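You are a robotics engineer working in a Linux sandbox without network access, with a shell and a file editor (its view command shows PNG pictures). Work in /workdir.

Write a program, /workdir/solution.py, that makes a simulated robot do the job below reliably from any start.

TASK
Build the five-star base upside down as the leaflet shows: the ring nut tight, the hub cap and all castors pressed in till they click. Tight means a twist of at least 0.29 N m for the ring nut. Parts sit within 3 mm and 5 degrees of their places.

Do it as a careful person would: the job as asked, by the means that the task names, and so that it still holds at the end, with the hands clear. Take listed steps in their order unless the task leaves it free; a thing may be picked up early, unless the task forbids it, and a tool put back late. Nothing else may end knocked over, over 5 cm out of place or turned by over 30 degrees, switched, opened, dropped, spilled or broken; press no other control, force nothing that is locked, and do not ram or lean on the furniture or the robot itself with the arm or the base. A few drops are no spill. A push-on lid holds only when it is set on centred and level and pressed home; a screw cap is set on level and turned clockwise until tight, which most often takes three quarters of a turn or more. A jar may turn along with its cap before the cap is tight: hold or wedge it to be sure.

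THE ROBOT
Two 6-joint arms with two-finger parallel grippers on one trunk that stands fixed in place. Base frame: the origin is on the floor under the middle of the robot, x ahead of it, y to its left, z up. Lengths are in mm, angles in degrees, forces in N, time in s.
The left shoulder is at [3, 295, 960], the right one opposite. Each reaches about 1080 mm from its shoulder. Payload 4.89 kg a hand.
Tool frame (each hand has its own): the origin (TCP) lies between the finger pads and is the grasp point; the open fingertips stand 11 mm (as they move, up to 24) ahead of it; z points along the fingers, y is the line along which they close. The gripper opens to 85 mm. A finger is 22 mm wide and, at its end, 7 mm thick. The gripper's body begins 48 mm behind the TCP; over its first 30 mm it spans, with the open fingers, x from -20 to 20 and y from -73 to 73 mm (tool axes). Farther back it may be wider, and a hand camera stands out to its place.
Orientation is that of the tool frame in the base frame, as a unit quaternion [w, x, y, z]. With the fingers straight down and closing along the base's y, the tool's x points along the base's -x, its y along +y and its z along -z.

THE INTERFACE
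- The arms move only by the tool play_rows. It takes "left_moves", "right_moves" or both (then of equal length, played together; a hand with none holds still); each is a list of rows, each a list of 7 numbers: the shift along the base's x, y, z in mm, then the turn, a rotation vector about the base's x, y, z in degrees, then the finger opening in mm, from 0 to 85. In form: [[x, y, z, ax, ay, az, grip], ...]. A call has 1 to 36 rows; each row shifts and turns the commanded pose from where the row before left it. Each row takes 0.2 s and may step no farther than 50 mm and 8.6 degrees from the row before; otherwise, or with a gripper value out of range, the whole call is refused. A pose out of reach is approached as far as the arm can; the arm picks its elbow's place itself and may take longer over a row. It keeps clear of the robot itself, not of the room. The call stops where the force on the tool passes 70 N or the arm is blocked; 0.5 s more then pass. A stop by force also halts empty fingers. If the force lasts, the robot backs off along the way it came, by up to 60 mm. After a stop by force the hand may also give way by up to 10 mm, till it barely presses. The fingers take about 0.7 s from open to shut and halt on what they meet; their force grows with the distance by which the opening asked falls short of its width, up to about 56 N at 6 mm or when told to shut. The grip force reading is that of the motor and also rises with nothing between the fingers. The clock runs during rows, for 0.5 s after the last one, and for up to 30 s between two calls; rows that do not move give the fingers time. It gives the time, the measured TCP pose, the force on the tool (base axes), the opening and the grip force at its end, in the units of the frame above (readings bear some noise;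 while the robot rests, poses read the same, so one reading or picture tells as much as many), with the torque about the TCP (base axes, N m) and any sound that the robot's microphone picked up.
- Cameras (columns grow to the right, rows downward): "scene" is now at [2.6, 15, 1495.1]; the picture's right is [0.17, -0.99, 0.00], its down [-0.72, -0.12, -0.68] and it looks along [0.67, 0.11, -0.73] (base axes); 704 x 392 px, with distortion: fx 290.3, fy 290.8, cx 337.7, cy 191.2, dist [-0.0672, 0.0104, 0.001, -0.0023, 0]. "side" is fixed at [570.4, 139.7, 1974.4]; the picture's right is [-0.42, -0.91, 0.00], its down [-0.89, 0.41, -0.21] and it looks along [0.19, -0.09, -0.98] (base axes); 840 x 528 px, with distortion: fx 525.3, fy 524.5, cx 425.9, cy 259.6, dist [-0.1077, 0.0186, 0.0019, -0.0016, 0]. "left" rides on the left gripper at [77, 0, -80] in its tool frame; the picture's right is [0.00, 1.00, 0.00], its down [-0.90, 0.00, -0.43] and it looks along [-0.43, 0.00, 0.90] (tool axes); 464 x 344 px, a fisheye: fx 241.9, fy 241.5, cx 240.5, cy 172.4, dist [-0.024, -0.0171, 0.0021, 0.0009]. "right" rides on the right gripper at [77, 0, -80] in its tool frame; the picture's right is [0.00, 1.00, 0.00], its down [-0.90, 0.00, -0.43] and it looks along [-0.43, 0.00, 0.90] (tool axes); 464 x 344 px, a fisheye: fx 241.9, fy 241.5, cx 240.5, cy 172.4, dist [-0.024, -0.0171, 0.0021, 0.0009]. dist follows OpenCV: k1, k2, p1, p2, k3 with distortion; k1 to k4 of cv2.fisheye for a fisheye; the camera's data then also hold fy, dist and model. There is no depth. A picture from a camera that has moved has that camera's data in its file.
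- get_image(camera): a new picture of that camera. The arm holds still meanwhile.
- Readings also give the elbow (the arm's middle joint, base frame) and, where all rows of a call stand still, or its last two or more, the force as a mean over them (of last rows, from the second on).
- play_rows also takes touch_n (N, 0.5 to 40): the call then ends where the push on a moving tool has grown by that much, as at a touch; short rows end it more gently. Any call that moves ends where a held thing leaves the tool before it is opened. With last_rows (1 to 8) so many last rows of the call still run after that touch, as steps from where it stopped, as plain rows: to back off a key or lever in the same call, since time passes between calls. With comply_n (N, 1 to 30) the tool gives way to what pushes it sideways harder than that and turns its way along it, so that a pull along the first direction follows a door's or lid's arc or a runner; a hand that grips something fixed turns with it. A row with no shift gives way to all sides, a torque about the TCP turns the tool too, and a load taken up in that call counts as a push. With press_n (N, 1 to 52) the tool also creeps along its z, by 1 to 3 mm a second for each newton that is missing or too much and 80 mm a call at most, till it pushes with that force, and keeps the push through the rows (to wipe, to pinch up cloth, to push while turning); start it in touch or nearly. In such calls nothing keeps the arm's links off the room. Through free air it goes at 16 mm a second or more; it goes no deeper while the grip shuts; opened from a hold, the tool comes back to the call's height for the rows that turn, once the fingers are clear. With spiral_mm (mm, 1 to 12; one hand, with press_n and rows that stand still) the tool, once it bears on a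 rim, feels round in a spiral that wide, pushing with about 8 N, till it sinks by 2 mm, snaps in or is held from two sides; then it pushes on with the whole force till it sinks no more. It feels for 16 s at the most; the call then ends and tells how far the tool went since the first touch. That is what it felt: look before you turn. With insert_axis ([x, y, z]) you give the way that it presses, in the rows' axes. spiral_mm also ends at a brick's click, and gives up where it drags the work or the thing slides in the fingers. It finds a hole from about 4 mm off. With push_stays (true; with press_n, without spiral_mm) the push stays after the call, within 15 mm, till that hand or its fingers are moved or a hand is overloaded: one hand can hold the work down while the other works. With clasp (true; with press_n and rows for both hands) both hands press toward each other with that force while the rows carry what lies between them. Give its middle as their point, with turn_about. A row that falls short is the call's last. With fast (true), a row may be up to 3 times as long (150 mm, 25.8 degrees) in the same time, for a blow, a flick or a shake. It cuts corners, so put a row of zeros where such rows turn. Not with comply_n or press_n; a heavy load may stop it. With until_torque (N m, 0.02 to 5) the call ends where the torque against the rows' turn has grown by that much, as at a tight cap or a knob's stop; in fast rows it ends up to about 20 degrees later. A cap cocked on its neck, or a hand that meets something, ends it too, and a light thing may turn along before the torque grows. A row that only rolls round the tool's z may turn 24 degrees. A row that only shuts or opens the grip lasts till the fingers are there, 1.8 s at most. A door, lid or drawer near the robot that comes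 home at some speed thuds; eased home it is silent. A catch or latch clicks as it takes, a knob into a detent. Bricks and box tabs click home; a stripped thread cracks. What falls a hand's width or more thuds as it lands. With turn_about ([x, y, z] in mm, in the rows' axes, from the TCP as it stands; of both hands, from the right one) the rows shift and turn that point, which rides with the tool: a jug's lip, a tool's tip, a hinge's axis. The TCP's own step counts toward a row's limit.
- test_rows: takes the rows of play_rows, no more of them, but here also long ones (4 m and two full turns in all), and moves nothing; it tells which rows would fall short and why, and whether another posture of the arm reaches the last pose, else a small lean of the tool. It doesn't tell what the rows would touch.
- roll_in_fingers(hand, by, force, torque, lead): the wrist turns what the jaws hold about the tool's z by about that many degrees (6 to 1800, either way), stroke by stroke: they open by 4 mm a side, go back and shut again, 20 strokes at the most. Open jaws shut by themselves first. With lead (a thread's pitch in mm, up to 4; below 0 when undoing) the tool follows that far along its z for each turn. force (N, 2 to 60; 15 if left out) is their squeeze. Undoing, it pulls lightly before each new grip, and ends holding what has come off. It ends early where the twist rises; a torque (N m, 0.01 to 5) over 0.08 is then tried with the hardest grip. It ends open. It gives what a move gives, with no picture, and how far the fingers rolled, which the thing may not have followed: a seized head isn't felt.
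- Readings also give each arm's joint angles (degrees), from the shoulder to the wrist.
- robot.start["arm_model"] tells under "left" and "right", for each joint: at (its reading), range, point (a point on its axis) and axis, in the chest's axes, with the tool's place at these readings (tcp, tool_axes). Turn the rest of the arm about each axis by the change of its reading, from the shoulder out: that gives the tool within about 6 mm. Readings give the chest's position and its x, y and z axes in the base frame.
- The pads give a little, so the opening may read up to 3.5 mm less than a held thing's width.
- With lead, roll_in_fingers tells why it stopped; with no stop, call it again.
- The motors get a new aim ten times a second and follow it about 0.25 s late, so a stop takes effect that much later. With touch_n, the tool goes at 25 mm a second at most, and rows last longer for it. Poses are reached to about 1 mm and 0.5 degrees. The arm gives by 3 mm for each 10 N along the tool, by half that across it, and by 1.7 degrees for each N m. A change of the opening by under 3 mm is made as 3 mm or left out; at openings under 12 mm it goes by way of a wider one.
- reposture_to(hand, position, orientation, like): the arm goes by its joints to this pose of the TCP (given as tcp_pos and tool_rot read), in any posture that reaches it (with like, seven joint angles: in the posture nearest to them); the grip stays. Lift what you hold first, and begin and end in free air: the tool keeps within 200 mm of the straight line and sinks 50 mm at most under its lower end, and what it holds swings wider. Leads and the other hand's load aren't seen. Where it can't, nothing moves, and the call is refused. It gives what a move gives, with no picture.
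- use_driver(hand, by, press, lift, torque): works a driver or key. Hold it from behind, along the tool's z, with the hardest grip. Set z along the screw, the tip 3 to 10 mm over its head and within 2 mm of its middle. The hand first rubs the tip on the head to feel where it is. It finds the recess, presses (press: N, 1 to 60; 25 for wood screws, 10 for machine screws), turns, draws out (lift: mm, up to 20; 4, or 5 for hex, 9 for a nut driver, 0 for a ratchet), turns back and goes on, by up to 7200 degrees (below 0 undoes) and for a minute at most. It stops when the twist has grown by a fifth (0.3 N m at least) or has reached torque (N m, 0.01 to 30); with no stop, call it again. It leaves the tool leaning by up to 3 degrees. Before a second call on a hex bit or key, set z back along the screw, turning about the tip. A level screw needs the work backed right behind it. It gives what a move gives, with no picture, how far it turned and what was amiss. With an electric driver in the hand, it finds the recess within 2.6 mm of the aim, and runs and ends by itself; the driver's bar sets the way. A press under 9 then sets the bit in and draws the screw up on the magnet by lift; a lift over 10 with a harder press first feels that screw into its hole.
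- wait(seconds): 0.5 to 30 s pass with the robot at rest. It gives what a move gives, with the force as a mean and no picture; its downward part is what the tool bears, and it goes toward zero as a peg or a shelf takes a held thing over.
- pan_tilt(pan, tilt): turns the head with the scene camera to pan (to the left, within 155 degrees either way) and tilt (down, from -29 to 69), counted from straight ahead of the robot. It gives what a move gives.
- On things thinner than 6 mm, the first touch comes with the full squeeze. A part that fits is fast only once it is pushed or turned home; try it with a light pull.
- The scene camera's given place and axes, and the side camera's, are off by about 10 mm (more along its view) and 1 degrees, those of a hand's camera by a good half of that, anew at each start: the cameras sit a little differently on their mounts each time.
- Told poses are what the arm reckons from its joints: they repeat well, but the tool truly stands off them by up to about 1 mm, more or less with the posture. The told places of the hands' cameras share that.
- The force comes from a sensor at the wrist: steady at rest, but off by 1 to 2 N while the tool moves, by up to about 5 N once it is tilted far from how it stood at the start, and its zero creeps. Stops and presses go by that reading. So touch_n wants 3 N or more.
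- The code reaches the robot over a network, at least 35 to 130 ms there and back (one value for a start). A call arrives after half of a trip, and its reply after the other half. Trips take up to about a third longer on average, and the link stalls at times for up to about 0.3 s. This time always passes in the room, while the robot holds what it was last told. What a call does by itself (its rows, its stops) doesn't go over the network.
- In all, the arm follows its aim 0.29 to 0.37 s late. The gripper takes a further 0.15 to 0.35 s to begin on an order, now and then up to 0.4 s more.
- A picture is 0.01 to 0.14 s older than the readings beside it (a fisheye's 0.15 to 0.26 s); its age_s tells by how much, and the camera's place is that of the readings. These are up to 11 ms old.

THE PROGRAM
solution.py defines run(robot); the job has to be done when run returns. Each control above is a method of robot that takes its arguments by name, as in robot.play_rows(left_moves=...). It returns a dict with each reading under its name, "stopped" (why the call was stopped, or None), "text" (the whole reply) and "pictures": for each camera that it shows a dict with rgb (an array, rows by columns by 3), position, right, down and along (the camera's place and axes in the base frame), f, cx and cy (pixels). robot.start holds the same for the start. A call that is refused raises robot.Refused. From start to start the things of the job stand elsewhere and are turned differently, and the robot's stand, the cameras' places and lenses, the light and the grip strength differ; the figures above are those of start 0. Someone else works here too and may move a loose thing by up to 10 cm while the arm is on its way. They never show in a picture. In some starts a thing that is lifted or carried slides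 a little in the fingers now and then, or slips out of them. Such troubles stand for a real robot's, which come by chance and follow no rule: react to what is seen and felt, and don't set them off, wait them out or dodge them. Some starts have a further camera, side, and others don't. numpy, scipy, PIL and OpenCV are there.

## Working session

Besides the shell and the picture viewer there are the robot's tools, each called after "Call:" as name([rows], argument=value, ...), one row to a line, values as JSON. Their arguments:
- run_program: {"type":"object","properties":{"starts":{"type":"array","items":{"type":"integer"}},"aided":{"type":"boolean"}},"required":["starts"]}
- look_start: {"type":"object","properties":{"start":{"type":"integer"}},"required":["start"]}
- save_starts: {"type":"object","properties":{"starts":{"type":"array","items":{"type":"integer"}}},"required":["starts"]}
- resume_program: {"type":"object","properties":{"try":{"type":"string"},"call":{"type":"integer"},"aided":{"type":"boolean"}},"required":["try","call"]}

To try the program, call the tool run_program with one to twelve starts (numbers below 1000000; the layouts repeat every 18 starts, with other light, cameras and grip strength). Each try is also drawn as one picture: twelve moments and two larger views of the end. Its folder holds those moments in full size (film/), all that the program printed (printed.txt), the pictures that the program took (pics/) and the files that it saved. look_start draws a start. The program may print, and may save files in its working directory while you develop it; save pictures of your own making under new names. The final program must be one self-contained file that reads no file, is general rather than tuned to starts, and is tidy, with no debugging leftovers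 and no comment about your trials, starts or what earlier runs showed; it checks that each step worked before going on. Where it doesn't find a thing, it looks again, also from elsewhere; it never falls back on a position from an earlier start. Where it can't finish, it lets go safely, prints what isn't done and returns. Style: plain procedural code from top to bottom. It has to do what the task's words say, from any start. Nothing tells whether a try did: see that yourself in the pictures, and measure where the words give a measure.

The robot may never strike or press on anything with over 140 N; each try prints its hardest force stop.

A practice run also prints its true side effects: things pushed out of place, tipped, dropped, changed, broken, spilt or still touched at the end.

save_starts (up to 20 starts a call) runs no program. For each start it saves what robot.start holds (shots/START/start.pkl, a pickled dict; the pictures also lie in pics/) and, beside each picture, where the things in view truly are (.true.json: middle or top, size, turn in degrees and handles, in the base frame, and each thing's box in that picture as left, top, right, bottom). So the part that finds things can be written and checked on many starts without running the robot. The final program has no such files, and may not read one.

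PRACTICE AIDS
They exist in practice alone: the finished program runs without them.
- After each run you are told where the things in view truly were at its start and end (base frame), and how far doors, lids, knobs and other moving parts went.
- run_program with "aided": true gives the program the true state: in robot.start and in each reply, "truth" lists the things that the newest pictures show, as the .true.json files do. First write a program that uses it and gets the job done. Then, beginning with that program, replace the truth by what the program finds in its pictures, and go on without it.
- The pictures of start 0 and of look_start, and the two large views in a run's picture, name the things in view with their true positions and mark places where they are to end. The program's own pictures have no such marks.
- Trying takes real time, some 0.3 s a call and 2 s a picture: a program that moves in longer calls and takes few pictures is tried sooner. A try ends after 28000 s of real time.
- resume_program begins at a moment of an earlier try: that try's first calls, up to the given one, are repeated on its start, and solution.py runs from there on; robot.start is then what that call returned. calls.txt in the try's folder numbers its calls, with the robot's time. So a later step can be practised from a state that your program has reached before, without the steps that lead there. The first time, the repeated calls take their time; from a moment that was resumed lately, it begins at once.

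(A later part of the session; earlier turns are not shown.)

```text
truly, at the end (base frame, mm): star base hub middle [881.0, 151.0, 777.0], turned -119.0 degrees; star base leg middle [739.0, 730.0, 764.0], turned 0.0 degrees; castor bush middle [677.0, -256.0, 762.0], turned 128.0 degrees; star base leg middle [739.0, 668.0, 764.0], turned 0.0 degrees; castor bush middle [702.0, -165.0, 762.0], turned -22.0 degrees; star base leg middle [739.0, 606.0, 764.0], turned 0.0 degrees; castor bush middle [768.0, -46.0, 753.0], turned -67.0 degrees; star base leg middle [739.0, 544.0, 764.0], turned 0.0 degrees; castor bush middle [729.0, -305.0, 762.0], turned -9.0 degrees; star base leg middle [662.0, 387.0, 755.0], turned 136.0 degrees; castor bush middle [665.0, -363.0, 762.0], turned -56.0 degrees; clamp plate middle [950.0, 688.0, 758.0], turned -90.0 degrees; soft tread castor middle [622.0, -100.0, 762.0], turned 163.0 degrees; soft tread castor middle [788.0, -193.0, 771.0], turned -8.0 degrees; soft tread castor middle [890.0, -387.0, 771.0], turned -5.0 degrees; soft tread castor middle [933.0, -105.0, 763.0], turned -82.0 degrees
 err 0.8 0.2 t=1.9 [677.  330.2 959.2] rv [0.  0.1 0.1] F [0.3, -0.5, 0.0] M [0.05, 0.03, -0.01] w 85.0 gf 0.1 stop None
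both right err 0.8 0.0 t=1.9 [ 676.8 -329.5  959.4] rv [0. 0. 0.] F [0.5, 0.1, -0.1] M [-0.01, 0.06, 0.01] w 85.0 gf 0.1 stop None
both left err 1.0 0.1 t=3.8 [866.4 329.2 960. ] rv [0.  0.1 0. ] F [-0.5, -0.4, 0.0] M [0.04, -0.07, -0.01] w 85.0 gf 0.0 stop None
both right err 0.8 0.0 t=3.8 [ 866.9 -330.8  960.1] rv [0. 0. 0.] F [-0.6, 0.2, -0.6] M [-0.04, -0.09, 0.0] w 85.0 gf 0.1 stop None
both left err 1.5 0.0 t=6.1 [866.9 651.2 960.9] rv [0. 0. 0.] F [-0.3, -0.6, -0.1] M [0.07, -0.03, -0.01] w 85.0 gf 0.1 stop None
both right err 0.9 0.0 t=6.1 [855.  -49.3 960.5] rv [0. 0. 0.] F [0.2, 0.0, 0.0] M [-0.01, 0.02, 0.0] w 85.0 gf 0.0 stop None
both left err 0.6 0.2 t=8.0 [677.  649.4 960.1] rv [ 0.  -0.2  0. ] F [0.3, -0.4, 0.5] M [0.05, 0.05, 0.01] w 85.0 gf 0.1 stop None
both right err 0.4 0.1 t=8.0 [677.4 -49.9 959.9] rv [ 0.  -0.1  0. ] F [0.2, -0.1, -0.5] M [0.02, 0.03, 0.0] w 85.0 gf 0.1 stop None
32.59948134422302
lean 0
both right err 0.7 0.3 t=10.1 [826.7 113.2 858.5] rv [  8.7 -28.5  34.1] F [0.5, -1.1, 1.8] M [0.09, 0.15, 0.1] w 85.0 gf 0.1 stop None
lean 15
both right err 0.5 0.4 t=12.2 [822.5 168.4 862.6] rv [  5.9 -27.7 -41.7] F [-0.1, -0.4, 1.9] M [0.09, 0.11, 0.02] w 85.0 gf 0.1 stop None
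lean 5
both right err 1.0 0.2 t=14.5 [848.3 127.2 872.1] rv [  4.3 -14.   34.6] F [-0.3, -0.8, 1.5] M [0.09, 0.01, 0.02] w 85.0 gf 0.0 stop None
lean 15
both right err 0.9 0.4 t=16.7 [877.9  90.9 861.9] rv [ 12.7 -29.9 110.3] F [1.3, -0.7, 0.8] M [0.03, 0.16, 0.1] w 85.0 gf 0.1 stop None
both left err 0.4 0.1 t=19.2 [677.3 500.3 959.9] rv [ 0.  -0.1  0. ] F [0.5, -0.3, -0.2] M [0.02, 0.08, -0.02] w 85.0 gf 0.0 stop None
both right err 0.7 0.3 t=19.2 [ 676.8 -249.8  960.6] rv [0.3 0.  0. ] F [0.8, 0.5, 0.1] M [-0.07, 0.14, 0.0] w 85.0 gf 0.0 stop None
lean 0
both left err 0.8 0.1 t=21.6 [817.5 168.  858. ] rv [ -3.9 -29.3 -14.6] F [-0.9, 0.0, 0.4] M [-0.02, -0.1, 0.06] w 85.0 gf 0.0 stop None
lean 0
both left err 0.8 0.3 t=23.8 [881.7 191.7 872.8] rv [-11.4 -11.5 -89.7] F [-0.1, -0.3, -0.4] M [0.06, -0.03, -0.01] w 85.0 gf 0.0 stop None
lean 0
both left err 1.0 0.2 t=26.0 [859.1 156.6 878.9] rv [ -0.6  -4.4 -14.8] F [-0.3, -0.3, 0.0] M [0.03, -0.05, 0.01] w 85.0 gf 0.1 stop None
lean 0
both left err 0.7 0.4 t=28.2 [860.3 116.4 872.5] rv [  7.7 -13.5  59.4] F [-0.2, -0.2, 0.8] M [-0.05, -0.02, 0.0] w 85.0 gf 0.2 stop None
92.31563639640808

start 3: the program ran to its end; ended at 29 s after 29 calls; force stops 0; side effects: none; picture: runs/007_start3/film.png
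truly, at the start (base frame, mm): star base hub middle [804.0, 267.0, 777.0], turned -82.0 degrees; star base leg middle [668.0, 801.0, 764.0], turned 0.0 degrees; castor bush middle [546.0, -110.0, 753.0], turned 28.0 degrees; star base leg middle [668.0, 739.0, 764.0], turned 0.0 degrees; castor bush middle [677.0, -175.0, 762.0], turned -45.0 degrees; star base leg middle [668.0, 677.0, 764.0], turned 0.0 degrees; castor bush middle [564.0, -166.0, 753.0], turned 178.0 degrees; star base leg middle [668.0, 615.0, 764.0], turned 0.0 degrees; castor bush middle [565.0, -294.0, 753.0], turned 162.0 degrees; star base leg middle [668.0, 553.0, 764.0], turned 0.0 degrees; castor bush middle [602.0, -386.0, 753.0], turned -91.0 degrees; clamp plate middle [879.0, 759.0, 758.0], turned -90.0 degrees; soft tread castor middle [689.0, 18.0, 762.0], turned 34.0 degrees; soft tread castor middle [595.0, -4.0, 763.0], turned -17.0 degrees; soft tread castor middle [654.0, -269.0, 771.0], turned 11.0 degrees; soft tread castor middle [815.0, 11.0, 762.0], turned 73.0 degrees
truly, at the end (base frame, mm): star base hub middle [804.0, 267.0, 777.0], turned -82.0 degrees; star base leg middle [668.0, 801.0, 764.0], turned 0.0 degrees; castor bush middle [546.0, -110.0, 753.0], turned 28.0 degrees; star base leg middle [668.0, 739.0, 764.0], turned 0.0 degrees; castor bush middle [677.0, -175.0, 762.0], turned -45.0 degrees; star base leg middle [668.0, 677.0, 764.0], turned 0.0 degrees; castor bush middle [564.0, -166.0, 753.0], turned 178.0 degrees; star base leg middle [668.0, 615.0, 764.0], turned 0.0 degrees; castor bush middle [565.0, -294.0, 753.0], turned 162.0 degrees; star base leg middle [668.0, 553.0, 764.0], turned 0.0 degrees; castor bush middle [602.0, -386.0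, 753.0], turned -91.0 degrees; clamp plate middle [879.0, 759.0, 758.0], turned -90.0 degrees; soft tread castor middle [689.0, 18.0, 762.0], turned 34.0 degrees; soft tread castor middle [595.0, -4.0, 763.0], turned -17.0 degrees; soft tread castor middle [654.0, -269.0, 771.0], turned 11.0 degrees; soft tread castor middle [815.0, 11.0, 762.0], turned 73.0 degrees
29.8 959.8] rv [0. 0. 0.] F [-0.6, 0.4, -0.1] M [-0.04, -0.1, -0.01] w 85.3 gf 0.0 stop None
both right err 0.8 0.1 t=1.7 [ 676.6 -330.3  959.4] rv [0.  0.  0.1] F [0.6, -0.4, 0.2] M [0.05, 0.06, 0.01] w 85.3 gf 0.1 stop None
both left err 0.4 0.0 t=3.6 [866.6 330.  959.9] rv [0. 0. 0.] F [-0.6, 0.2, -0.6] M [-0.03, -0.11, -0.02] w 85.3 gf 0.1 stop None
both right err 0.4 0.1 t=3.6 [ 867.  -329.6  960.2] rv [0.  0.  0.1] F [0.2, 0.0, -0.4] M [0.01, 0.01, -0.02] w 85.3 gf 0.1 stop None
both left err 0.7 0.1 t=6.1 [867.1 650.4 960.6] rv [ 0.   0.  -0.1] F [-0.3, -0.2, -0.5] M [0.02, -0.05, 0.0] w 85.3 gf 0.1 stop None
both right err 0.2 0.3 t=6.1 [855.1 -49.8 960.1] rv [ 0.   0.  -0.3] F [0.6, -0.1, -0.4] M [0.0, 0.09, -0.01] w 85.3 gf 0.2 stop None
both left err 0.3 0.1 t=8.1 [676.7 650.  960. ] rv [ 0.  -0.1  0. ] F [-1.0, -0.1, -0.5] M [-0.01, -0.14, -0.02] w 85.3 gf 0.0 stop None
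both right err 1.0 0.2 t=8.1 [676.7 -50.1 960.9] rv [ 0.1 -0.1  0.1] F [0.4, 0.0, 0.5] M [0.01, 0.07, 0.0] w 85.3 gf 0.1 stop None
38.90205478668213
lean 0
both right err 0.4 0.2 t=10.4 [750.3 229.4 858.4] rv [  8.8 -28.5  34.3] F [-0.4, -0.4, -0.4] M [0.08, -0.12, 0.0] w 85.3 gf 0.0 stop None
lean 20
both right err 0.5 0.1 t=12.7 [741.7 275.5 861. ] rv [ 11.3 -28.  -42.6] F [-0.4, 0.0, -0.7] M [0.01, -0.15, -0.02] w 85.3 gf 0.0 stop None
lean 10
both right err 0.5 0.2 t=14.9 [765.7 237.  868.9] rv [  7.4 -18.5  34.6] F [0.4, 0.1, -0.2] M [-0.01, 0.04, -0.02] w 85.3 gf 0.2 stop None
lean 15
both right err 0.5 0.4 t=17.1 [802.2 204.  860.2] rv [ 14.7 -30.4 109.4] F [0.4, -0.5, -0.5] M [0.1, 0.05, 0.05] w 85.3 gf 0.2 stop None
both left err 0.3 0.0 t=20.5 [677.1 500.2 959.8] rv [0. 0. 0.] F [-0.7, 0.4, 0.0] M [-0.04, -0.1, -0.03] w 85.3 gf 0.0 stop None
both right err 0.6 0.4 t=20.5 [ 677.2 -249.4  959.9] rv [ 0.2 -0.2  0.2] F [0.6, -0.4, -0.3] M [0.09, 0.1, 0.0] w 85.3 gf 0.0 stop None
lean 0
both left err 0.7 0.2 t=22.4 [740.2 283.4 858.6] rv [ -3.8 -29.4 -14.5] F [-1.0, 1.1, -1.0] M [-0.15, -0.21, -0.08] w 85.3 gf 0.0 stop None
lean 0
both left err 0.9 0.3 t=24.6 [804.7 307.9 872.8] rv [-11.6 -11.3 -89.2] F [-0.3, -0.4, 1.1] M [0.07, -0.03, 0.01] w 85.3 gf 0.1 stop None
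lean 0
both left err 0.3 0.3 t=26.9 [782.6 272.9 878.2] rv [ -0.3  -4.4 -15.2] F [-0.4, 0.9, -0.5] M [-0.14, -0.06, -0.01] w 85.3 gf 0.2 stop None
lean 0
both left err 0.6 0.2 t=29.1 [783.5 232.1 873.2] rv [  7.6 -13.3  59.5] F [-1.4, -0.1, -0.2] M [0.04, -0.22, -0.05] w 85.3 gf 0.1 stop None
114.87612771987915

start 4: the program ran to its end; ended at 30 s after 29 calls; force stops 0; side effects: none; picture: runs/007_start4/film.png
truly, at the start (base frame, mm): star base hub middle [898.0, 255.0, 777.0], turned -76.0 degrees; star base leg middle [774.0, 836.0, 764.0], turned 0.0 degrees; castor bush middle [742.0, 60.0, 753.0], turned 93.0 degrees; star base leg middle [774.0, 774.0, 764.0], turned 0.0 degrees; castor bush middle [654.0, -138.0, 753.0], turned -66.0 degrees; star base leg middle [774.0, 712.0, 764.0], turned 0.0 degrees; castor bush middle [646.0, -80.0, 753.0], turned 108.0 degrees; star base leg middle [774.0, 650.0, 764.0], turned 0.0 degrees; castor bush middle [932.0, -266.0, 762.0], turned 79.0 degrees; star base leg middle [774.0, 588.0, 764.0], turned 0.0 degrees; castor bush middle [838.0, -349.0, 750.0], turned -73.0 degrees; clamp plate middle [985.0, 794.0, 758.0], turned -90.0 degrees; soft tread castor middle [778.0, -21.0, 771.0], turned -94.0 degrees; soft tread castor middle [820.0, -152.0, 793.0], turned -90.0 degrees; soft tread castor middle [697.0, -193.0, 771.0], turned 133.0 degrees; soft tread castor middle [938.0, 43.0, 762.0], turned -139.0 degrees
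truly, at the end (base frame, mm): star base hub middle [898.0, 255.0, 777.0], turned -76.0 degrees; star base leg middle [774.0, 836.0, 764.0], turned 0.0 degrees; castor bush middle [742.0, 60.0, 753.0], turned 93.0 degrees; star base leg middle [774.0, 774.0, 764.0], turned 0.0 degrees; castor bush middle [654.0, -138.0, 753.0], turned -66.0 degrees; star base leg middle [774.0, 712.0, 764.0], turned 0.0 degrees; castor bush middle [646.0, -80.0, 753.0], turned 108.0 degrees; star base leg middle [774.0, 650.0, 764.0], turned 0.0 degrees; castor bush middle [932.0, -266.0, 762.0], turned 79.0 degrees; star base leg middle [774.0, 588.0, 764.0], turned 0.0 degrees; castor bush middle [838.0, -349.0, 750.0], turned -73.0 degrees; clamp plate middle [985.0, 794.0, 758.0], turned -90.0 degrees; soft tread castor middle [778.0, -21.0, 771.0], turned -94.0 degrees; soft tread castor middle [820.0, -152.0, 793.0], turned -90.0 degrees; soft tread castor middle [697.0, -193.0, 771.0], turned 133.0 degrees; soft tread castor middle [938.0, 43.0, 762.0], turned -139.0 degrees
4] rv [0.  0.1 0.1] F [-0.1, -0.1, -0.1] M [0.01, -0.02, -0.02] w 85.3 gf 0.1 stop None
both right err 0.7 0.0 t=1.8 [ 677.2 -330.5  959.6] rv [0. 0. 0.] F [0.1, -0.3, 0.2] M [0.07, 0.02, 0.0] w 85.3 gf 0.1 stop None
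both left err 0.9 0.2 t=3.8 [866.7 329.1 960. ] rv [0.  0.1 0.1] F [0.4, -0.2, -0.7] M [0.04, 0.02, -0.04] w 85.3 gf 0.1 stop None
both right err 0.7 0.0 t=3.8 [ 866.8 -329.4  959.7] rv [0. 0. 0.] F [-0.3, 0.7, 0.1] M [-0.08, -0.05, -0.02] w 85.3 gf 0.1 stop None
both left err 1.4 0.4 t=6.3 [867.7 651.1 960.6] rv [ 0.  -0.2 -0.3] F [0.9, -0.1, 0.4] M [0.01, 0.11, -0.02] w 85.3 gf 0.0 stop None
both right err 0.6 0.0 t=6.3 [854.6 -50.1 960.5] rv [0. 0. 0.] F [0.1, -0.4, -0.7] M [0.08, 0.01, -0.02] w 85.3 gf 0.0 stop None
both left err 0.8 0.3 t=8.5 [676.8 649.3 959.8] rv [-0.2 -0.1  0.2] F [-0.2, 0.2, -0.6] M [-0.02, -0.04, -0.02] w 85.3 gf 0.0 stop None
both right err 0.6 0.2 t=8.5 [677.5 -50.  960.4] rv [ 0.1 -0.1  0. ] F [0.0, 0.3, -0.2] M [-0.02, 0.01, -0.01] w 85.3 gf 0.0 stop None
33.49383068084717
lean 0
both right err 0.6 0.4 t=11.0 [844.8 217.4 858.7] rv [  9.2 -28.2  34.4] F [-0.2, -0.1, -1.6] M [0.05, -0.11, 0.02] w 85.3 gf 0.1 stop None
lean 30
both right err 0.8 0.4 t=13.3 [822.2 255.9 850.7] rv [ 19.  -34.1 -43.7] F [-1.3, 0.3, -1.8] M [-0.05, -0.27, -0.03] w 85.3 gf 0.1 stop None
lean 20
both right err 0.7 0.3 t=15.7 [845.7 216.2 858.8] rv [ 10.6 -28.1  34.1] F [0.0, -0.2, -0.7] M [0.04, -0.02, 0.03] w 85.3 gf 0.0 stop None
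lean 25
both right err 0.7 0.5 t=18.0 [883.7 183.  852.5] rv [ 10.5 -41.7 109.5] F [-0.3, -1.0, -0.1] M [0.1, -0.04, 0.04] w 85.3 gf 0.1 stop None
both left err 1.2 0.3 t=20.8 [676.3 500.5 960.9] rv [ 0.2  0.  -0.2] F [0.8, 0.8, -0.2] M [-0.1, 0.11, -0.02] w 85.3 gf 0.1 stop None
both right err 0.2 0.5 t=20.8 [ 676.9 -249.9  959.9] rv [ 0.3 -0.1  0.3] F [0.2, 0.3, 0.3] M [-0.04, 0.07, -0.02] w 85.3 gf 0.0 stop None
lean 0
both left err 0.9 0.3 t=23.0 [835.4 271.6 858.7] rv [ -3.8 -29.3 -14.4] F [-2.6, 1.1, -1.2] M [-0.17, -0.43, -0.04] w 85.3 gf 0.1 stop None
lean 0
both left err 1.0 0.3 t=25.4 [897.3 296.  872.5] rv [-11.6 -11.1 -89.6] F [-0.4, -0.2, -0.1] M [0.04, -0.09, -0.01] w 85.3 gf 0.1 stop None
lean 0
both left err 0.4 0.5 t=27.8 [877.2 260.8 878.3] rv [ -0.2  -4.7 -14.8] F [-0.5, 0.8, -0.7] M [-0.1, -0.08, -0.02] w 85.3 gf 0.1 stop None
lean 0
both left err 0.3 0.4 t=30.1 [878.  219.8 872.7] rv [  7.5 -13.1  59.3] F [-0.1, 1.2, -0.1] M [-0.17, -0.02, -0.04] w 85.3 gf 0.1 stop None
112.34138703346252

start 5: the program ran to its end; ended at 29 s after 29 calls; force stops 0; side effects: none; picture: runs/007_start5/film.png
truly, at the start (base frame, mm): star base hub middle [791.0, 230.0, 777.0], turned -80.0 degrees; star base leg middle [668.0, 801.0, 764.0], turned 0.0 degrees; castor bush middle [550.0, 25.0, 753.0], turned 72.0 degrees; star base leg middle [668.0, 739.0, 764.0], turned 0.0 degrees; castor bush middle [622.0, 25.0, 753.0], turned 135.0 degrees; star base leg middle [668.0, 677.0, 764.0], turned 0.0 degrees; castor bush middle [551.0, -154.0, 753.0], turned -97.0 degrees; star base leg middle [668.0, 615.0, 764.0], turned 0.0 degrees; castor bush middle [621.0, -195.0, 762.0], turned 49.0 degrees; star base leg middle [668.0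, 553.0, 764.0], turned 0.0 degrees; castor bush middle [642.0, -252.0, 762.0], turned -153.0 degrees; clamp plate middle [879.0, 759.0, 758.0], turned -90.0 degrees; soft tread castor middle [671.0, -45.0, 771.0], turned 134.0 degrees; soft tread castor middle [702.0, -132.0, 771.0], turned -147.0 degrees; soft tread castor middle [769.0, -335.0, 772.0], turned -39.0 degrees; soft tread castor middle [860.0, -11.0, 762.0], turned 173.0 degrees
truly, at the end (base frame, mm): star base hub middle [791.0, 230.0, 777.0], turned -80.0 degrees; star base leg middle [668.0, 801.0, 764.0], turned 0.0 degrees; castor bush middle [550.0, 25.0, 753.0], turned 72.0 degrees; star base leg middle [668.0, 739.0, 764.0], turned 0.0 degrees; castor bush middle [622.0, 25.0, 753.0], turned 135.0 degrees; star base leg middle [668.0, 677.0, 764.0], turned 0.0 degrees; castor bush middle [551.0, -154.0, 753.0], turned -97.0 degrees; star base leg middle [668.0, 615.0, 764.0], turned 0.0 degrees; castor bush middle [621.0, -195.0, 762.0], turned 49.0 degrees; star base leg middle [668.0, 553.0, 764.0], turned 0.0 degrees; castor bush middle [642.0, -252.0, 762.0], turned -153.0 degrees; clamp plate middle [879.0, 759.0, 758.0], turned -90.0 degrees; soft tread castor middle [671.0, -45.0, 771.0], turned 134.0 degrees; soft tread castor middle [702.0, -132.0, 771.0], turned -147.0 degrees; soft tread castor middle [769.0, -335.0, 772.0], turned -39.0 degrees; soft tread castor middle [860.0, -11.0, 762.0], turned 173.0 degrees
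0.2 t=2.2 [676.4 329.8 959.6] rv [0.1 0.1 0.1] F [-0.4, -0.2, -0.3] M [0.02, -0.06, -0.02] w 85.3 gf 0.1 stop None
both right err 0.9 0.0 t=2.2 [ 676.4 -330.5  959.6] rv [0. 0. 0.] F [0.5, -0.1, 0.4] M [0.01, 0.09, -0.01] w 85.3 gf 0.1 stop None
both left err 0.4 0.5 t=4.0 [867.  330.3 960.3] rv [-0.2 -0.1 -0.5] F [-0.6, -0.2, 0.1] M [0.01, -0.08, -0.01] w 85.3 gf 0.0 stop None
both right err 0.4 0.0 t=4.0 [ 867.3 -329.7  959.9] rv [0. 0. 0.] F [0.6, -0.2, -0.1] M [0.04, 0.09, -0.02] w 85.3 gf 0.0 stop None
both left err 0.8 0.3 t=6.2 [867.6 650.1 959.5] rv [-0.1 -0.2  0. ] F [0.1, 0.3, -0.2] M [-0.06, 0.02, 0.01] w 85.3 gf 0.0 stop None
both right err 1.1 0.0 t=6.2 [854.4 -49.1 959.8] rv [0. 0. 0.] F [0.2, -0.1, 0.2] M [0.02, 0.02, -0.01] w 85.3 gf 0.1 stop None
both left err 1.1 0.3 t=8.0 [676.1 649.4 960.1] rv [0.2 0.  0.1] F [-0.3, 0.1, -0.2] M [0.0, -0.02, 0.0] w 85.3 gf 0.1 stop None
both right err 1.4 0.1 t=8.0 [677.5 -51.3 960.3] rv [ 0.  -0.1  0. ] F [-0.3, 0.0, 0.3] M [-0.01, -0.04, 0.0] w 85.3 gf 0.0 stop None
32.493816614151
lean 0
both right err 0.5 0.3 t=10.0 [736.9 192.1 858.9] rv [  8.8 -28.5  34. ] F [0.4, 0.1, 0.4] M [-0.03, 0.02, 0.02] w 85.3 gf 0.1 stop None
lean 10
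both right err 1.2 0.4 t=12.2 [740.5 250.8 865. ] rv [  2.4 -23.6 -40.8] F [-0.2, 0.8, 0.1] M [-0.09, -0.04, -0.03] w 85.3 gf 0.0 stop None
lean 0
both right err 0.8 0.4 t=14.3 [765.6 212.1 876.6] rv [ 3.  -9.6 34.7] F [0.0, 0.1, -0.1] M [0.0, -0.03, 0.0] w 85.3 gf 0.2 stop None
lean 5
both right err 0.4 0.4 t=16.4 [801.6 178.5 866.8] rv [ 17.  -18.7 109.4] F [0.5, -0.2, 0.0] M [0.03, 0.06, 0.02] w 85.3 gf 0.1 stop None
both left err 1.4 0.5 t=19.8 [676.7 501.4 960.2] rv [-0.1  0.5  0.1] F [-0.1, 0.1, 0.0] M [-0.04, -0.02, 0.0] w 85.3 gf 0.0 stop None
both right err 0.7 0.3 t=19.8 [ 677.5 -249.8  960.5] rv [-0.2 -0.1  0.2] F [-0.3, 0.2, 0.2] M [-0.02, -0.05, -0.01] w 85.3 gf 0.1 stop None
lean 0
both left err 1.2 0.3 t=21.6 [727.  246.  858.6] rv [ -4.  -29.6 -14.8] F [0.6, 0.5, -0.5] M [-0.04, 0.05, -0.07] w 85.3 gf 0.0 stop None
lean 0
both left err 1.1 0.3 t=23.7 [791.6 270.8 871.9] rv [-11.4 -11.5 -89.1] F [0.0, -0.3, -0.3] M [0.03, 0.01, 0.01] w 85.3 gf 0.1 stop None
lean 0
both left err 1.1 0.2 t=26.7 [769.3 235.2 879. ] rv [ -0.7  -4.6 -15.1] F [0.2, 0.6, -0.2] M [-0.08, 0.05, 0.0] w 85.3 gf 0.0 stop None
lean 0
both left err 0.1 0.2 t=28.8 [770.8 195.  872.6] rv [  7.7 -13.2  59.6] F [-1.0, 1.1, -0.3] M [-0.15, -0.15, -0.07] w 85.3 gf 0.1 stop None
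91.89066362380981

start 6: the program ran to its end; ended at 28 s after 29 calls; force stops 0; side effects: none; picture: runs/007_start6/film.png
truly, at the start (base frame, mm): star base hub middle [877.0, 134.0, 777.0], turned -75.0 degrees; star base leg middle [739.0, 730.0, 764.0], turned 0.0 degrees; castor bush middle [769.0, -59.0, 753.0], turned 72.0 degrees; star base leg middle [739.0, 668.0, 764.0], turned 0.0 degrees; castor bush middle [695.0, -42.0, 753.0], turned -56.0 degrees; star base leg middle [739.0, 606.0, 764.0], turned 0.0 degrees; castor bush middle [640.0, -52.0, 753.0], turned -1.0 degrees; star base leg middle [739.0, 544.0, 764.0], turned 0.0 degrees; castor bush middle [718.0, -405.0, 762.0], turned -12.0 degrees; star base leg middle [739.0, 482.0, 764.0], turned 0.0 degrees; castor bush middle [648.0, -328.0, 762.0], turned -168.0 degrees; clamp plate middle [950.0, 688.0, 758.0], turned -90.0 degrees; soft tread castor middle [637.0, -211.0, 769.0], turned -21.0 degrees; soft tread castor middle [702.0, -96.0, 770.0], turned -133.0 degrees; soft tread castor middle [837.0, -365.0, 771.0], turned 136.0 degrees; soft tread castor middle [881.0, -66.0, 762.0], turned 60.0 degrees
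truly, at the end (base frame, mm): star base hub middle [877.0, 134.0, 777.0], turned -75.0 degrees; star base leg middle [739.0, 730.0, 764.0], turned 0.0 degrees; castor bush middle [769.0, -59.0, 753.0], turned 72.0 degrees; star base leg middle [739.0, 668.0, 764.0], turned 0.0 degrees; castor bush middle [695.0, -42.0, 753.0], turned -56.0 degrees; star base leg middle [739.0, 606.0, 764.0], turned 0.0 degrees; castor bush middle [640.0, -52.0, 753.0], turned -1.0 degrees; star base leg middle [739.0, 544.0, 764.0], turned 0.0 degrees; castor bush middle [718.0, -405.0, 762.0], turned -12.0 degrees; star base leg middle [739.0, 482.0, 764.0], turned 0.0 degrees; castor bush middle [648.0, -328.0, 762.0], turned -168.0 degrees; clamp plate middle [950.0, 688.0, 758.0], turned -90.0 degrees; soft tread castor middle [637.0, -211.0, 769.0], turned -21.0 degrees; soft tread castor middle [702.0, -96.0, 770.0], turned -133.0 degrees; soft tread castor middle [837.0, -365.0, 771.0], turned 136.0 degrees; soft tread castor middle [881.0, -66.0, 762.0], turned 60.0 degrees
77.4 330.6 959.6] rv [-0.1  0.  -0.1] F [-0.4, -0.5, 0.4] M [0.07, -0.08, 0.01] w 85.2 gf 0.0 stop None
both right err 0.3 0.0 t=2.1 [ 677.1 -330.2  960.2] rv [0. 0. 0.] F [0.2, 0.0, 0.4] M [0.01, 0.02, -0.01] w 85.2 gf 0.1 stop None
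both left err 0.7 0.2 t=3.9 [866.8 329.5 959.6] rv [-0.1  0.  -0.1] F [-0.4, -0.4, -0.5] M [0.06, -0.06, 0.0] w 85.2 gf 0.0 stop None
both right err 0.5 0.0 t=3.9 [ 866.7 -330.1  959.6] rv [0. 0. 0.] F [0.7, 0.2, 0.4] M [-0.02, 0.1, -0.01] w 85.2 gf 0.0 stop None
both left err 1.0 0.5 t=6.1 [866.6 650.6 960.7] rv [ 0.1 -0.1  0.5] F [0.1, 0.2, -0.1] M [-0.03, 0.01, -0.01] w 85.2 gf 0.1 stop None
both right err 0.9 0.0 t=6.1 [855.1 -49.1 959.9] rv [0. 0. 0.] F [-0.1, -0.2, -0.1] M [0.04, -0.01, 0.0] w 85.2 gf 0.1 stop None
both left err 0.9 0.2 t=7.9 [676.9 649.4 960.7] rv [ 0.1  0.1 -0.1] F [0.0, 0.4, -0.4] M [-0.08, 0.01, 0.01] w 85.2 gf 0.1 stop None
both right err 0.8 0.1 t=7.9 [677.2 -50.8 960.1] rv [ 0.  -0.1  0. ] F [0.5, -0.1, 0.6] M [0.02, 0.07, 0.01] w 85.2 gf 0.1 stop None
37.168782472610474
lean 0
both right err 0.3 0.2 t=9.9 [823.   96.5 858.8] rv [  8.9 -28.5  34.2] F [-1.4, 0.4, 0.6] M [-0.03, -0.1, -0.11] w 85.2 gf 0.1 stop None
lean 10
both right err 0.8 0.2 t=12.1 [825.4 155.3 864.9] rv [  1.5 -24.8 -41.1] F [-0.4, 0.7, -0.3] M [-0.07, -0.03, -0.07] w 85.2 gf 0.1 stop None
lean 5
both right err 0.4 0.2 t=14.2 [844.1 111.2 872.9] rv [  4.3 -14.2  34.9] F [-0.5, 0.4, 0.2] M [-0.04, -0.03, -0.03] w 85.2 gf 0.1 stop None
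lean 10
both right err 0.7 0.3 t=16.4 [879.2  77.9 865.2] rv [ 14.5 -24.1 109.6] F [-0.5, 0.0, 1.4] M [-0.05, -0.05, -0.01] w 85.2 gf 0.0 stop None
both left err 0.7 0.2 t=18.9 [677.1 499.9 960.7] rv [ 0.1  0.1 -0.1] F [-0.1, 0.8, 0.0] M [-0.12, -0.01, 0.0] w 85.2 gf 0.1 stop None
both right err 0.6 0.5 t=18.9 [ 677.3 -249.6  960.3] rv [ 0.3 -0.2  0.3] F [0.3, -0.5, 0.7] M [0.09, 0.05, 0.0] w 85.2 gf 0.0 stop None
lean 0
both left err 0.6 0.3 t=21.2 [814.  150.6 858.6] rv [ -4.1 -29.2 -14.5] F [0.6, 0.5, -0.6] M [-0.11, 0.06, -0.04] w 85.2 gf 0.0 stop None
lean 0
both left err 0.7 0.5 t=23.3 [876.6 174.8 872.4] rv [-11.6 -11.7 -89.8] F [0.3, 0.4, 0.2] M [-0.08, 0.03, -0.05] w 85.2 gf 0.1 stop None
lean 0
both left err 0.7 0.4 t=25.5 [856.2 140.2 878.2] rv [ -0.5  -4.4 -14.6] F [0.3, 0.6, -0.3] M [-0.08, 0.02, 0.0] w 85.2 gf 0.1 stop None
lean 0
both left err 1.0 0.2 t=27.6 [856.1  98.4 872.9] rv [  7.7 -13.2  59.6] F [0.8, 0.6, -0.8] M [-0.07, 0.11, 0.05] w 85.2 gf 0.0 stop None
110.84680008888245

start 7: the program ran to its end; ended at 29 s after 29 calls; force stops 0; side effects: none; picture: runs/007_start7/film.png
truly, at the start (base frame, mm): star base hub middle [855.0, 230.0, 777.0], turned -72.0 degrees; star base leg middle [739.0, 801.0, 764.0], turned 0.0 degrees; castor bush middle [663.0, -52.0, 762.0], turned -91.0 degrees; star base leg middle [739.0, 739.0, 764.0], turned 0.0 degrees; castor bush middle [771.0, -45.0, 762.0], turned -66.0 degrees; star base leg middle [739.0, 677.0, 764.0], turned 0.0 degrees; castor bush middle [622.0, 10.0, 753.0], turned 8.0 degrees; star base leg middle [949.0, 462.0, 759.0], turned 139.0 degrees; castor bush middle [858.0, -326.0, 762.0], turned 43.0 degrees; star base leg middle [739.0, 553.0,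 764.0], turned 0.0 degrees; castor bush middle [870.0, -266.0, 762.0], turned 88.0 degrees; clamp plate middle [950.0, 759.0, 758.0], turned -90.0 degrees; soft tread castor middle [736.0, 20.0, 762.0], turned -179.0 degrees; soft tread castor middle [743.0, -158.0, 771.0], turned 168.0 degrees; soft tread castor middle [737.0, -249.0, 771.0], turned 124.0 degrees; soft tread castor middle [942.0, -39.0, 762.0], turned -29.0 degrees
truly, at the end (base frame, mm): star base hub middle [855.0, 230.0, 777.0], turned -72.0 degrees; star base leg middle [739.0, 801.0, 764.0], turned 0.0 degrees; castor bush middle [663.0, -52.0, 762.0], turned -91.0 degrees; star base leg middle [739.0, 739.0, 764.0], turned 0.0 degrees; castor bush middle [771.0, -45.0, 762.0], turned -66.0 degrees; star base leg middle [739.0, 677.0, 764.0], turned 0.0 degrees; castor bush middle [622.0, 10.0, 753.0], turned 8.0 degrees; star base leg middle [949.0, 462.0, 759.0], turned 139.0 degrees; castor bush middle [858.0, -326.0, 762.0], turned 43.0 degrees; star base leg middle [739.0, 553.0, 764.0], turned 0.0 degrees; castor bush middle [870.0, -266.0, 762.0], turned 88.0 degrees; clamp plate middle [950.0, 759.0, 758.0], turned -90.0 degrees; soft tread castor middle [736.0, 20.0, 762.0], turned -179.0 degrees; soft tread castor middle [743.0, -158.0, 771.0], turned 168.0 degrees; soft tread castor middle [737.0, -249.0, 771.0], turned 124.0 degrees; soft tread castor middle [942.0, -39.0, 762.0], turned -29.0 degrees
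t=1.5 [677.2 329.9 959.5] rv [0.  0.1 0. ] F [-0.2, -0.1, 0.2] M [0.01, -0.04, 0.0] w 85.2 gf 0.0 stop None
both right err 0.4 0.0 t=1.5 [ 676.6 -330.   959.8] rv [0. 0. 0.] F [0.1, 1.0, 0.3] M [-0.15, 0.01, -0.02] w 85.2 gf 0.1 stop None
both left err 0.1 0.1 t=3.4 [867.  330.  960.1] rv [0.  0.1 0. ] F [-0.5, -0.3, 0.1] M [0.02, -0.09, -0.01] w 85.2 gf 0.1 stop None
both right err 0.5 0.1 t=3.4 [ 867.1 -329.5  960.2] rv [0.  0.1 0. ] F [0.4, 0.1, -0.2] M [-0.02, 0.06, -0.02] w 85.2 gf 0.1 stop None
both left err 0.4 0.0 t=5.7 [867.  650.1 960.4] rv [0. 0. 0.] F [-0.1, 0.0, 0.1] M [-0.02, -0.02, -0.01] w 85.2 gf 0.0 stop None
both right err 0.6 0.0 t=5.7 [855.3 -50.3 960.4] rv [0. 0. 0.] F [0.1, 0.7, 0.0] M [-0.11, 0.02, -0.01] w 85.2 gf 0.0 stop None
both left err 0.6 0.4 t=7.7 [676.9 650.4 960.4] rv [ 0.1 -0.3  0. ] F [0.1, 0.0, -0.2] M [0.0, 0.0, -0.01] w 85.2 gf 0.1 stop None
both right err 0.1 0.0 t=7.7 [676.9 -50.1 960. ] rv [0. 0. 0.] F [0.7, 0.5, 0.0] M [-0.06, 0.11, -0.01] w 85.2 gf 0.1 stop None
27.99769878387451
lean 0
both right err 0.4 0.2 t=9.9 [801.6 192.2 858.6] rv [  8.8 -28.6  34.4] F [0.1, 1.1, 0.0] M [-0.16, 0.01, -0.07] w 85.2 gf 0.1 stop None
lean 20
both right err 0.8 0.2 t=12.1 [792.1 241.  859.4] rv [ 10.7 -29.2 -42.5] F [1.1, 1.3, -0.7] M [-0.17, 0.09, -0.09] w 85.2 gf 0.0 stop None
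lean 10
both right err 1.1 0.2 t=14.3 [815.1 200.1 869.6] rv [  6.9 -18.6  34.5] F [-0.2, 1.5, -0.6] M [-0.2, -0.04, -0.08] w 85.2 gf 0.0 stop None
lean 15
both right err 0.8 0.2 t=16.5 [852.4 168.6 860.9] rv [ 14.  -30.3 109.9] F [-0.8, 1.2, 0.3] M [-0.17, -0.1, -0.1] w 85.2 gf 0.0 stop None
both left err 0.6 0.2 t=19.8 [676.5 500.1 960.3] rv [0.  0.2 0. ] F [-0.5, 0.1, -0.3] M [-0.02, -0.08, -0.01] w 85.2 gf 0.1 stop None
both right err 1.2 0.3 t=19.8 [ 678.  -249.5  959.5] rv [ 0.   0.2 -0.2] F [0.2, 0.6, 0.2] M [-0.1, 0.04, -0.02] w 85.2 gf 0.0 stop None
lean 0
both left err 0.6 0.3 t=21.9 [791.1 247.2 858.8] rv [ -4.  -29.6 -14.5] F [-0.5, 1.6, -0.5] M [-0.21, -0.13, -0.08] w 85.2 gf 0.1 stop None
lean 0
both left err 0.6 0.1 t=24.1 [855.2 270.1 873.2] rv [-11.4 -11.5 -89.6] F [-0.4, 0.5, 0.3] M [-0.06, -0.08, 0.01] w 85.2 gf 0.1 stop None
lean 0
both left err 0.2 0.2 t=26.3 [833.9 235.8 878.1] rv [ -0.6  -4.5 -15.2] F [-0.3, 0.7, -0.6] M [-0.1, -0.05, -0.02] w 85.2 gf 0.0 stop None
lean 0
both left err 0.6 0.3 t=28.5 [834.9 194.7 872.2] rv [  7.3 -13.1  59.8] F [-0.1, 0.4, -0.6] M [-0.03, -0.02, -0.02] w 85.2 gf 0.0 stop None
104.68728280067444

start 8: the program ran to its end; ended at 28 s after 29 calls; force stops 0; side effects: none; picture: runs/007_start8/film.png
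truly, at the start (base frame, mm): star base hub middle [779.0, 215.0, 777.0], turned -70.0 degrees; star base leg middle [668.0, 801.0, 764.0], turned 0.0 degrees; castor bush middle [594.0, -150.0, 762.0], turned 90.0 degrees; star base leg middle [668.0, 739.0, 764.0], turned 0.0 degrees; castor bush middle [550.0, -178.0, 753.0], turned 88.0 degrees; star base leg middle [668.0, 677.0, 764.0], turned 0.0 degrees; castor bush middle [559.0, 2.0, 753.0], turned -47.0 degrees; star base leg middle [668.0, 615.0, 764.0], turned 0.0 degrees; castor bush middle [739.0, -252.0, 762.0], turned 100.0 degrees; star base leg middle [668.0, 553.0, 764.0], turned 0.0 degrees; castor bush middle [858.0, -312.0, 750.0], turned -107.0 degrees; clamp plate middle [879.0, 759.0, 758.0], turned -90.0 degrees; soft tread castor middle [637.0, 7.0, 762.0], turned -180.0 degrees; soft tread castor middle [576.0, -92.0, 771.0], turned 40.0 degrees; soft tread castor middle [588.0, -317.0, 771.0], turned -88.0 degrees; soft tread castor middle [788.0, -16.0, 768.0], turned 91.0 degrees
truly, at the end (base frame, mm): star base hub middle [779.0, 215.0, 777.0], turned -70.0 degrees; star base leg middle [668.0, 801.0, 764.0], turned 0.0 degrees; castor bush middle [594.0, -150.0, 762.0], turned 90.0 degrees; star base leg middle [668.0, 739.0, 764.0], turned 0.0 degrees; castor bush middle [550.0, -178.0, 753.0], turned 88.0 degrees; star base leg middle [668.0, 677.0, 764.0], turned 0.0 degrees; castor bush middle [559.0, 2.0, 753.0], turned -47.0 degrees; star base leg middle [668.0, 615.0, 764.0], turned 0.0 degrees; castor bush middle [739.0, -252.0, 762.0], turned 100.0 degrees; star base leg middle [668.0, 553.0, 764.0], turned 0.0 degrees; castor bush middle [858.0, -312.0, 750.0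], turned -107.0 degrees; clamp plate middle [879.0, 759.0, 758.0], turned -90.0 degrees; soft tread castor middle [637.0, 7.0, 762.0], turned -180.0 degrees; soft tread castor middle [576.0, -92.0, 771.0], turned 40.0 degrees; soft tread castor middle [588.0, -317.0, 771.0], turned -88.0 degrees; soft tread castor middle [788.0, -16.0, 768.0], turned 91.0 degrees
 t=2.3 [676.5 329.9 959.9] rv [0.  0.1 0. ] F [-0.5, 1.2, 0.8] M [-0.19, -0.07, 0.0] w 85.2 gf 0.1 stop None
both right err 0.5 0.0 t=2.3 [ 677.2 -330.1  959.6] rv [0. 0. 0.] F [0.0, 0.7, 0.1] M [-0.12, -0.01, -0.02] w 85.2 gf 0.0 stop None
both left err 0.5 0.1 t=4.1 [867.1 329.6 960.2] rv [0.  0.1 0. ] F [-0.4, 0.8, 0.3] M [-0.13, -0.06, 0.0] w 85.2 gf 0.0 stop None
both right err 0.1 0.0 t=4.1 [ 866.9 -329.9  960. ] rv [0. 0. 0.] F [0.2, 0.1, -0.6] M [-0.05, 0.01, -0.02] w 85.2 gf 0.1 stop None
both left err 0.9 0.0 t=6.3 [867.8 650.5 960. ] rv [0. 0. 0.] F [-0.8, 1.0, 1.0] M [-0.15, -0.11, 0.0] w 85.2 gf 0.0 stop None
both right err 1.3 0.0 t=6.3 [854.7 -48.8 959.5] rv [0. 0. 0.] F [-0.1, 0.6, -0.1] M [-0.1, -0.02, -0.01] w 85.2 gf 0.1 stop None
both left err 0.7 0.4 t=8.1 [676.7 649.4 960.3] rv [ 0.1 -0.3  0. ] F [-0.3, 0.4, 0.8] M [-0.07, -0.02, 0.01] w 85.2 gf 0.0 stop None
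both right err 1.5 0.1 t=8.1 [677.4 -51.1 960.9] rv [ 0.  -0.1  0. ] F [-0.1, 0.7, -0.1] M [-0.11, -0.03, 0.0] w 85.2 gf 0.0 stop None
31.128371953964233
lean 0
both right err 0.7 0.3 t=10.1 [725.7 177.3 858.3] rv [  8.9 -28.4  34. ] F [-0.9, 0.4, 0.8] M [-0.13, -0.06, -0.07] w 85.2 gf 0.1 stop None
lean 10
both right err 0.4 0.3 t=12.2 [728.4 235.1 866.3] rv [  2.2 -23.6 -40.9] F [-0.8, 0.0, 1.5] M [-0.01, -0.01, -0.03] w 85.2 gf 0.1 stop None
lean 0
both right err 0.8 0.4 t=14.5 [753.4 197.2 876.7] rv [ 2.8 -9.6 35.1] F [-0.7, 0.0, 0.3] M [-0.02, -0.06, -0.02] w 85.2 gf 0.1 stop None
lean 5
both right err 0.7 0.2 t=16.6 [789.7 163.1 866.3] rv [ 17.3 -18.8 109.1] F [-0.4, 0.7, -0.2] M [-0.11, -0.05, -0.04] w 85.2 gf 0.1 stop None
both left err 0.9 0.3 t=19.0 [676.2 500.1 959.5] rv [ 0.1 -0.2  0. ] F [-0.3, 1.5, 1.0] M [-0.23, -0.03, 0.0] w 85.2 gf 0.1 stop None
both right err 0.2 0.4 t=19.0 [ 676.9 -250.1  959.9] rv [0.3 0.  0.1] F [-0.4, 0.4, 0.1] M [-0.1, -0.04, -0.02] w 85.2 gf 0.0 stop None
lean 0
both left err 1.3 0.4 t=21.1 [716.5 232.  859.7] rv [ -4.1 -29.1 -14.8] F [-0.5, 1.0, 0.8] M [-0.13, 0.02, -0.03] w 85.2 gf 0.0 stop None
lean 0
both left err 0.6 0.1 t=23.3 [778.8 255.  873.2] rv [-11.5 -11.3 -89.4] F [-0.5, 0.7, 0.3] M [-0.08, -0.08, 0.01] w 85.2 gf 0.1 stop None
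lean 0
both left err 0.8 0.2 t=25.4 [757.7 221.1 877.5] rv [ -0.6  -4.6 -15.2] F [-0.1, 0.9, 0.6] M [-0.11, 0.01, 0.01] w 85.2 gf 0.0 stop None
lean 0
both left err 0.3 0.3 t=27.5 [758.6 180.1 872.6] rv [  7.3 -13.   59.8] F [-0.2, 1.4, 1.2] M [-0.25, 0.0, -0.01] w 85.2 gf 0.2 stop None
88.4513611793518

start 9: the program ran to its end; ended at 31 s after 29 calls; force stops 0; side effects: none; picture: runs/007_start9/film.png
truly, at the start (base frame, mm): star base hub middle [918.0, 172.0, 777.0], turned -68.0 degrees; star base leg middle [774.0, 765.0, 764.0], turned 0.0 degrees; castor bush middle [777.0, -202.0, 762.0], turned -133.0 degrees; star base leg middle [774.0, 703.0, 764.0], turned 0.0 degrees; castor bush middle [659.0, -42.0, 753.0], turned 142.0 degrees; star base leg middle [774.0, 641.0, 764.0], turned 0.0 degrees; castor bush middle [652.0, -148.0, 753.0], turned -125.0 degrees; star base leg middle [774.0, 579.0, 764.0], turned 0.0 degrees; castor bush middle [671.0, -324.0, 753.0], turned -28.0 degrees; star base leg middle [774.0, 517.0, 764.0], turned 0.0 degrees; castor bush middle [705.0, -394.0, 750.0], turned -177.0 degrees; clamp plate middle [985.0, 723.0, 758.0], turned -90.0 degrees; soft tread castor middle [781.0, -50.0, 762.0], turned -149.0 degrees; soft tread castor middle [835.0, -154.0, 771.0], turned 109.0 degrees; soft tread castor middle [862.0, -338.0, 771.0], turned -80.0 degrees; soft tread castor middle [966.0, -49.0, 762.0], turned -120.0 degrees
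truly, at the end (base frame, mm): star base hub middle [918.0, 172.0, 777.0], turned -68.0 degrees; star base leg middle [774.0, 765.0, 764.0], turned 0.0 degrees; castor bush middle [777.0, -202.0, 762.0], turned -133.0 degrees; star base leg middle [774.0, 703.0, 764.0], turned 0.0 degrees; castor bush middle [659.0, -42.0, 753.0], turned 142.0 degrees; star base leg middle [774.0, 641.0, 764.0], turned 0.0 degrees; castor bush middle [652.0, -148.0, 753.0], turned -125.0 degrees; star base leg middle [774.0, 579.0, 764.0], turned 0.0 degrees; castor bush middle [671.0, -324.0, 753.0], turned -28.0 degrees; star base leg middle [774.0, 517.0, 764.0], turned 0.0 degrees; castor bush middle [705.0, -394.0, 750.0], turned -177.0 degrees; clamp plate middle [985.0, 723.0, 758.0], turned -90.0 degrees; soft tread castor middle [781.0, -50.0, 762.0], turned -149.0 degrees; soft tread castor middle [835.0, -154.0, 771.0], turned 109.0 degrees; soft tread castor middle [862.0, -338.0, 771.0], turned -80.0 degrees; soft tread castor middle [966.0, -49.0, 762.0], turned -120.0 degrees
r 0.4 0.1 t=2.0 [676.7 330.1 959.8] rv [0.  0.1 0. ] F [-0.4, -0.5, 0.5] M [0.09, -0.06, 0.0] w 85.2 gf 0.0 stop None
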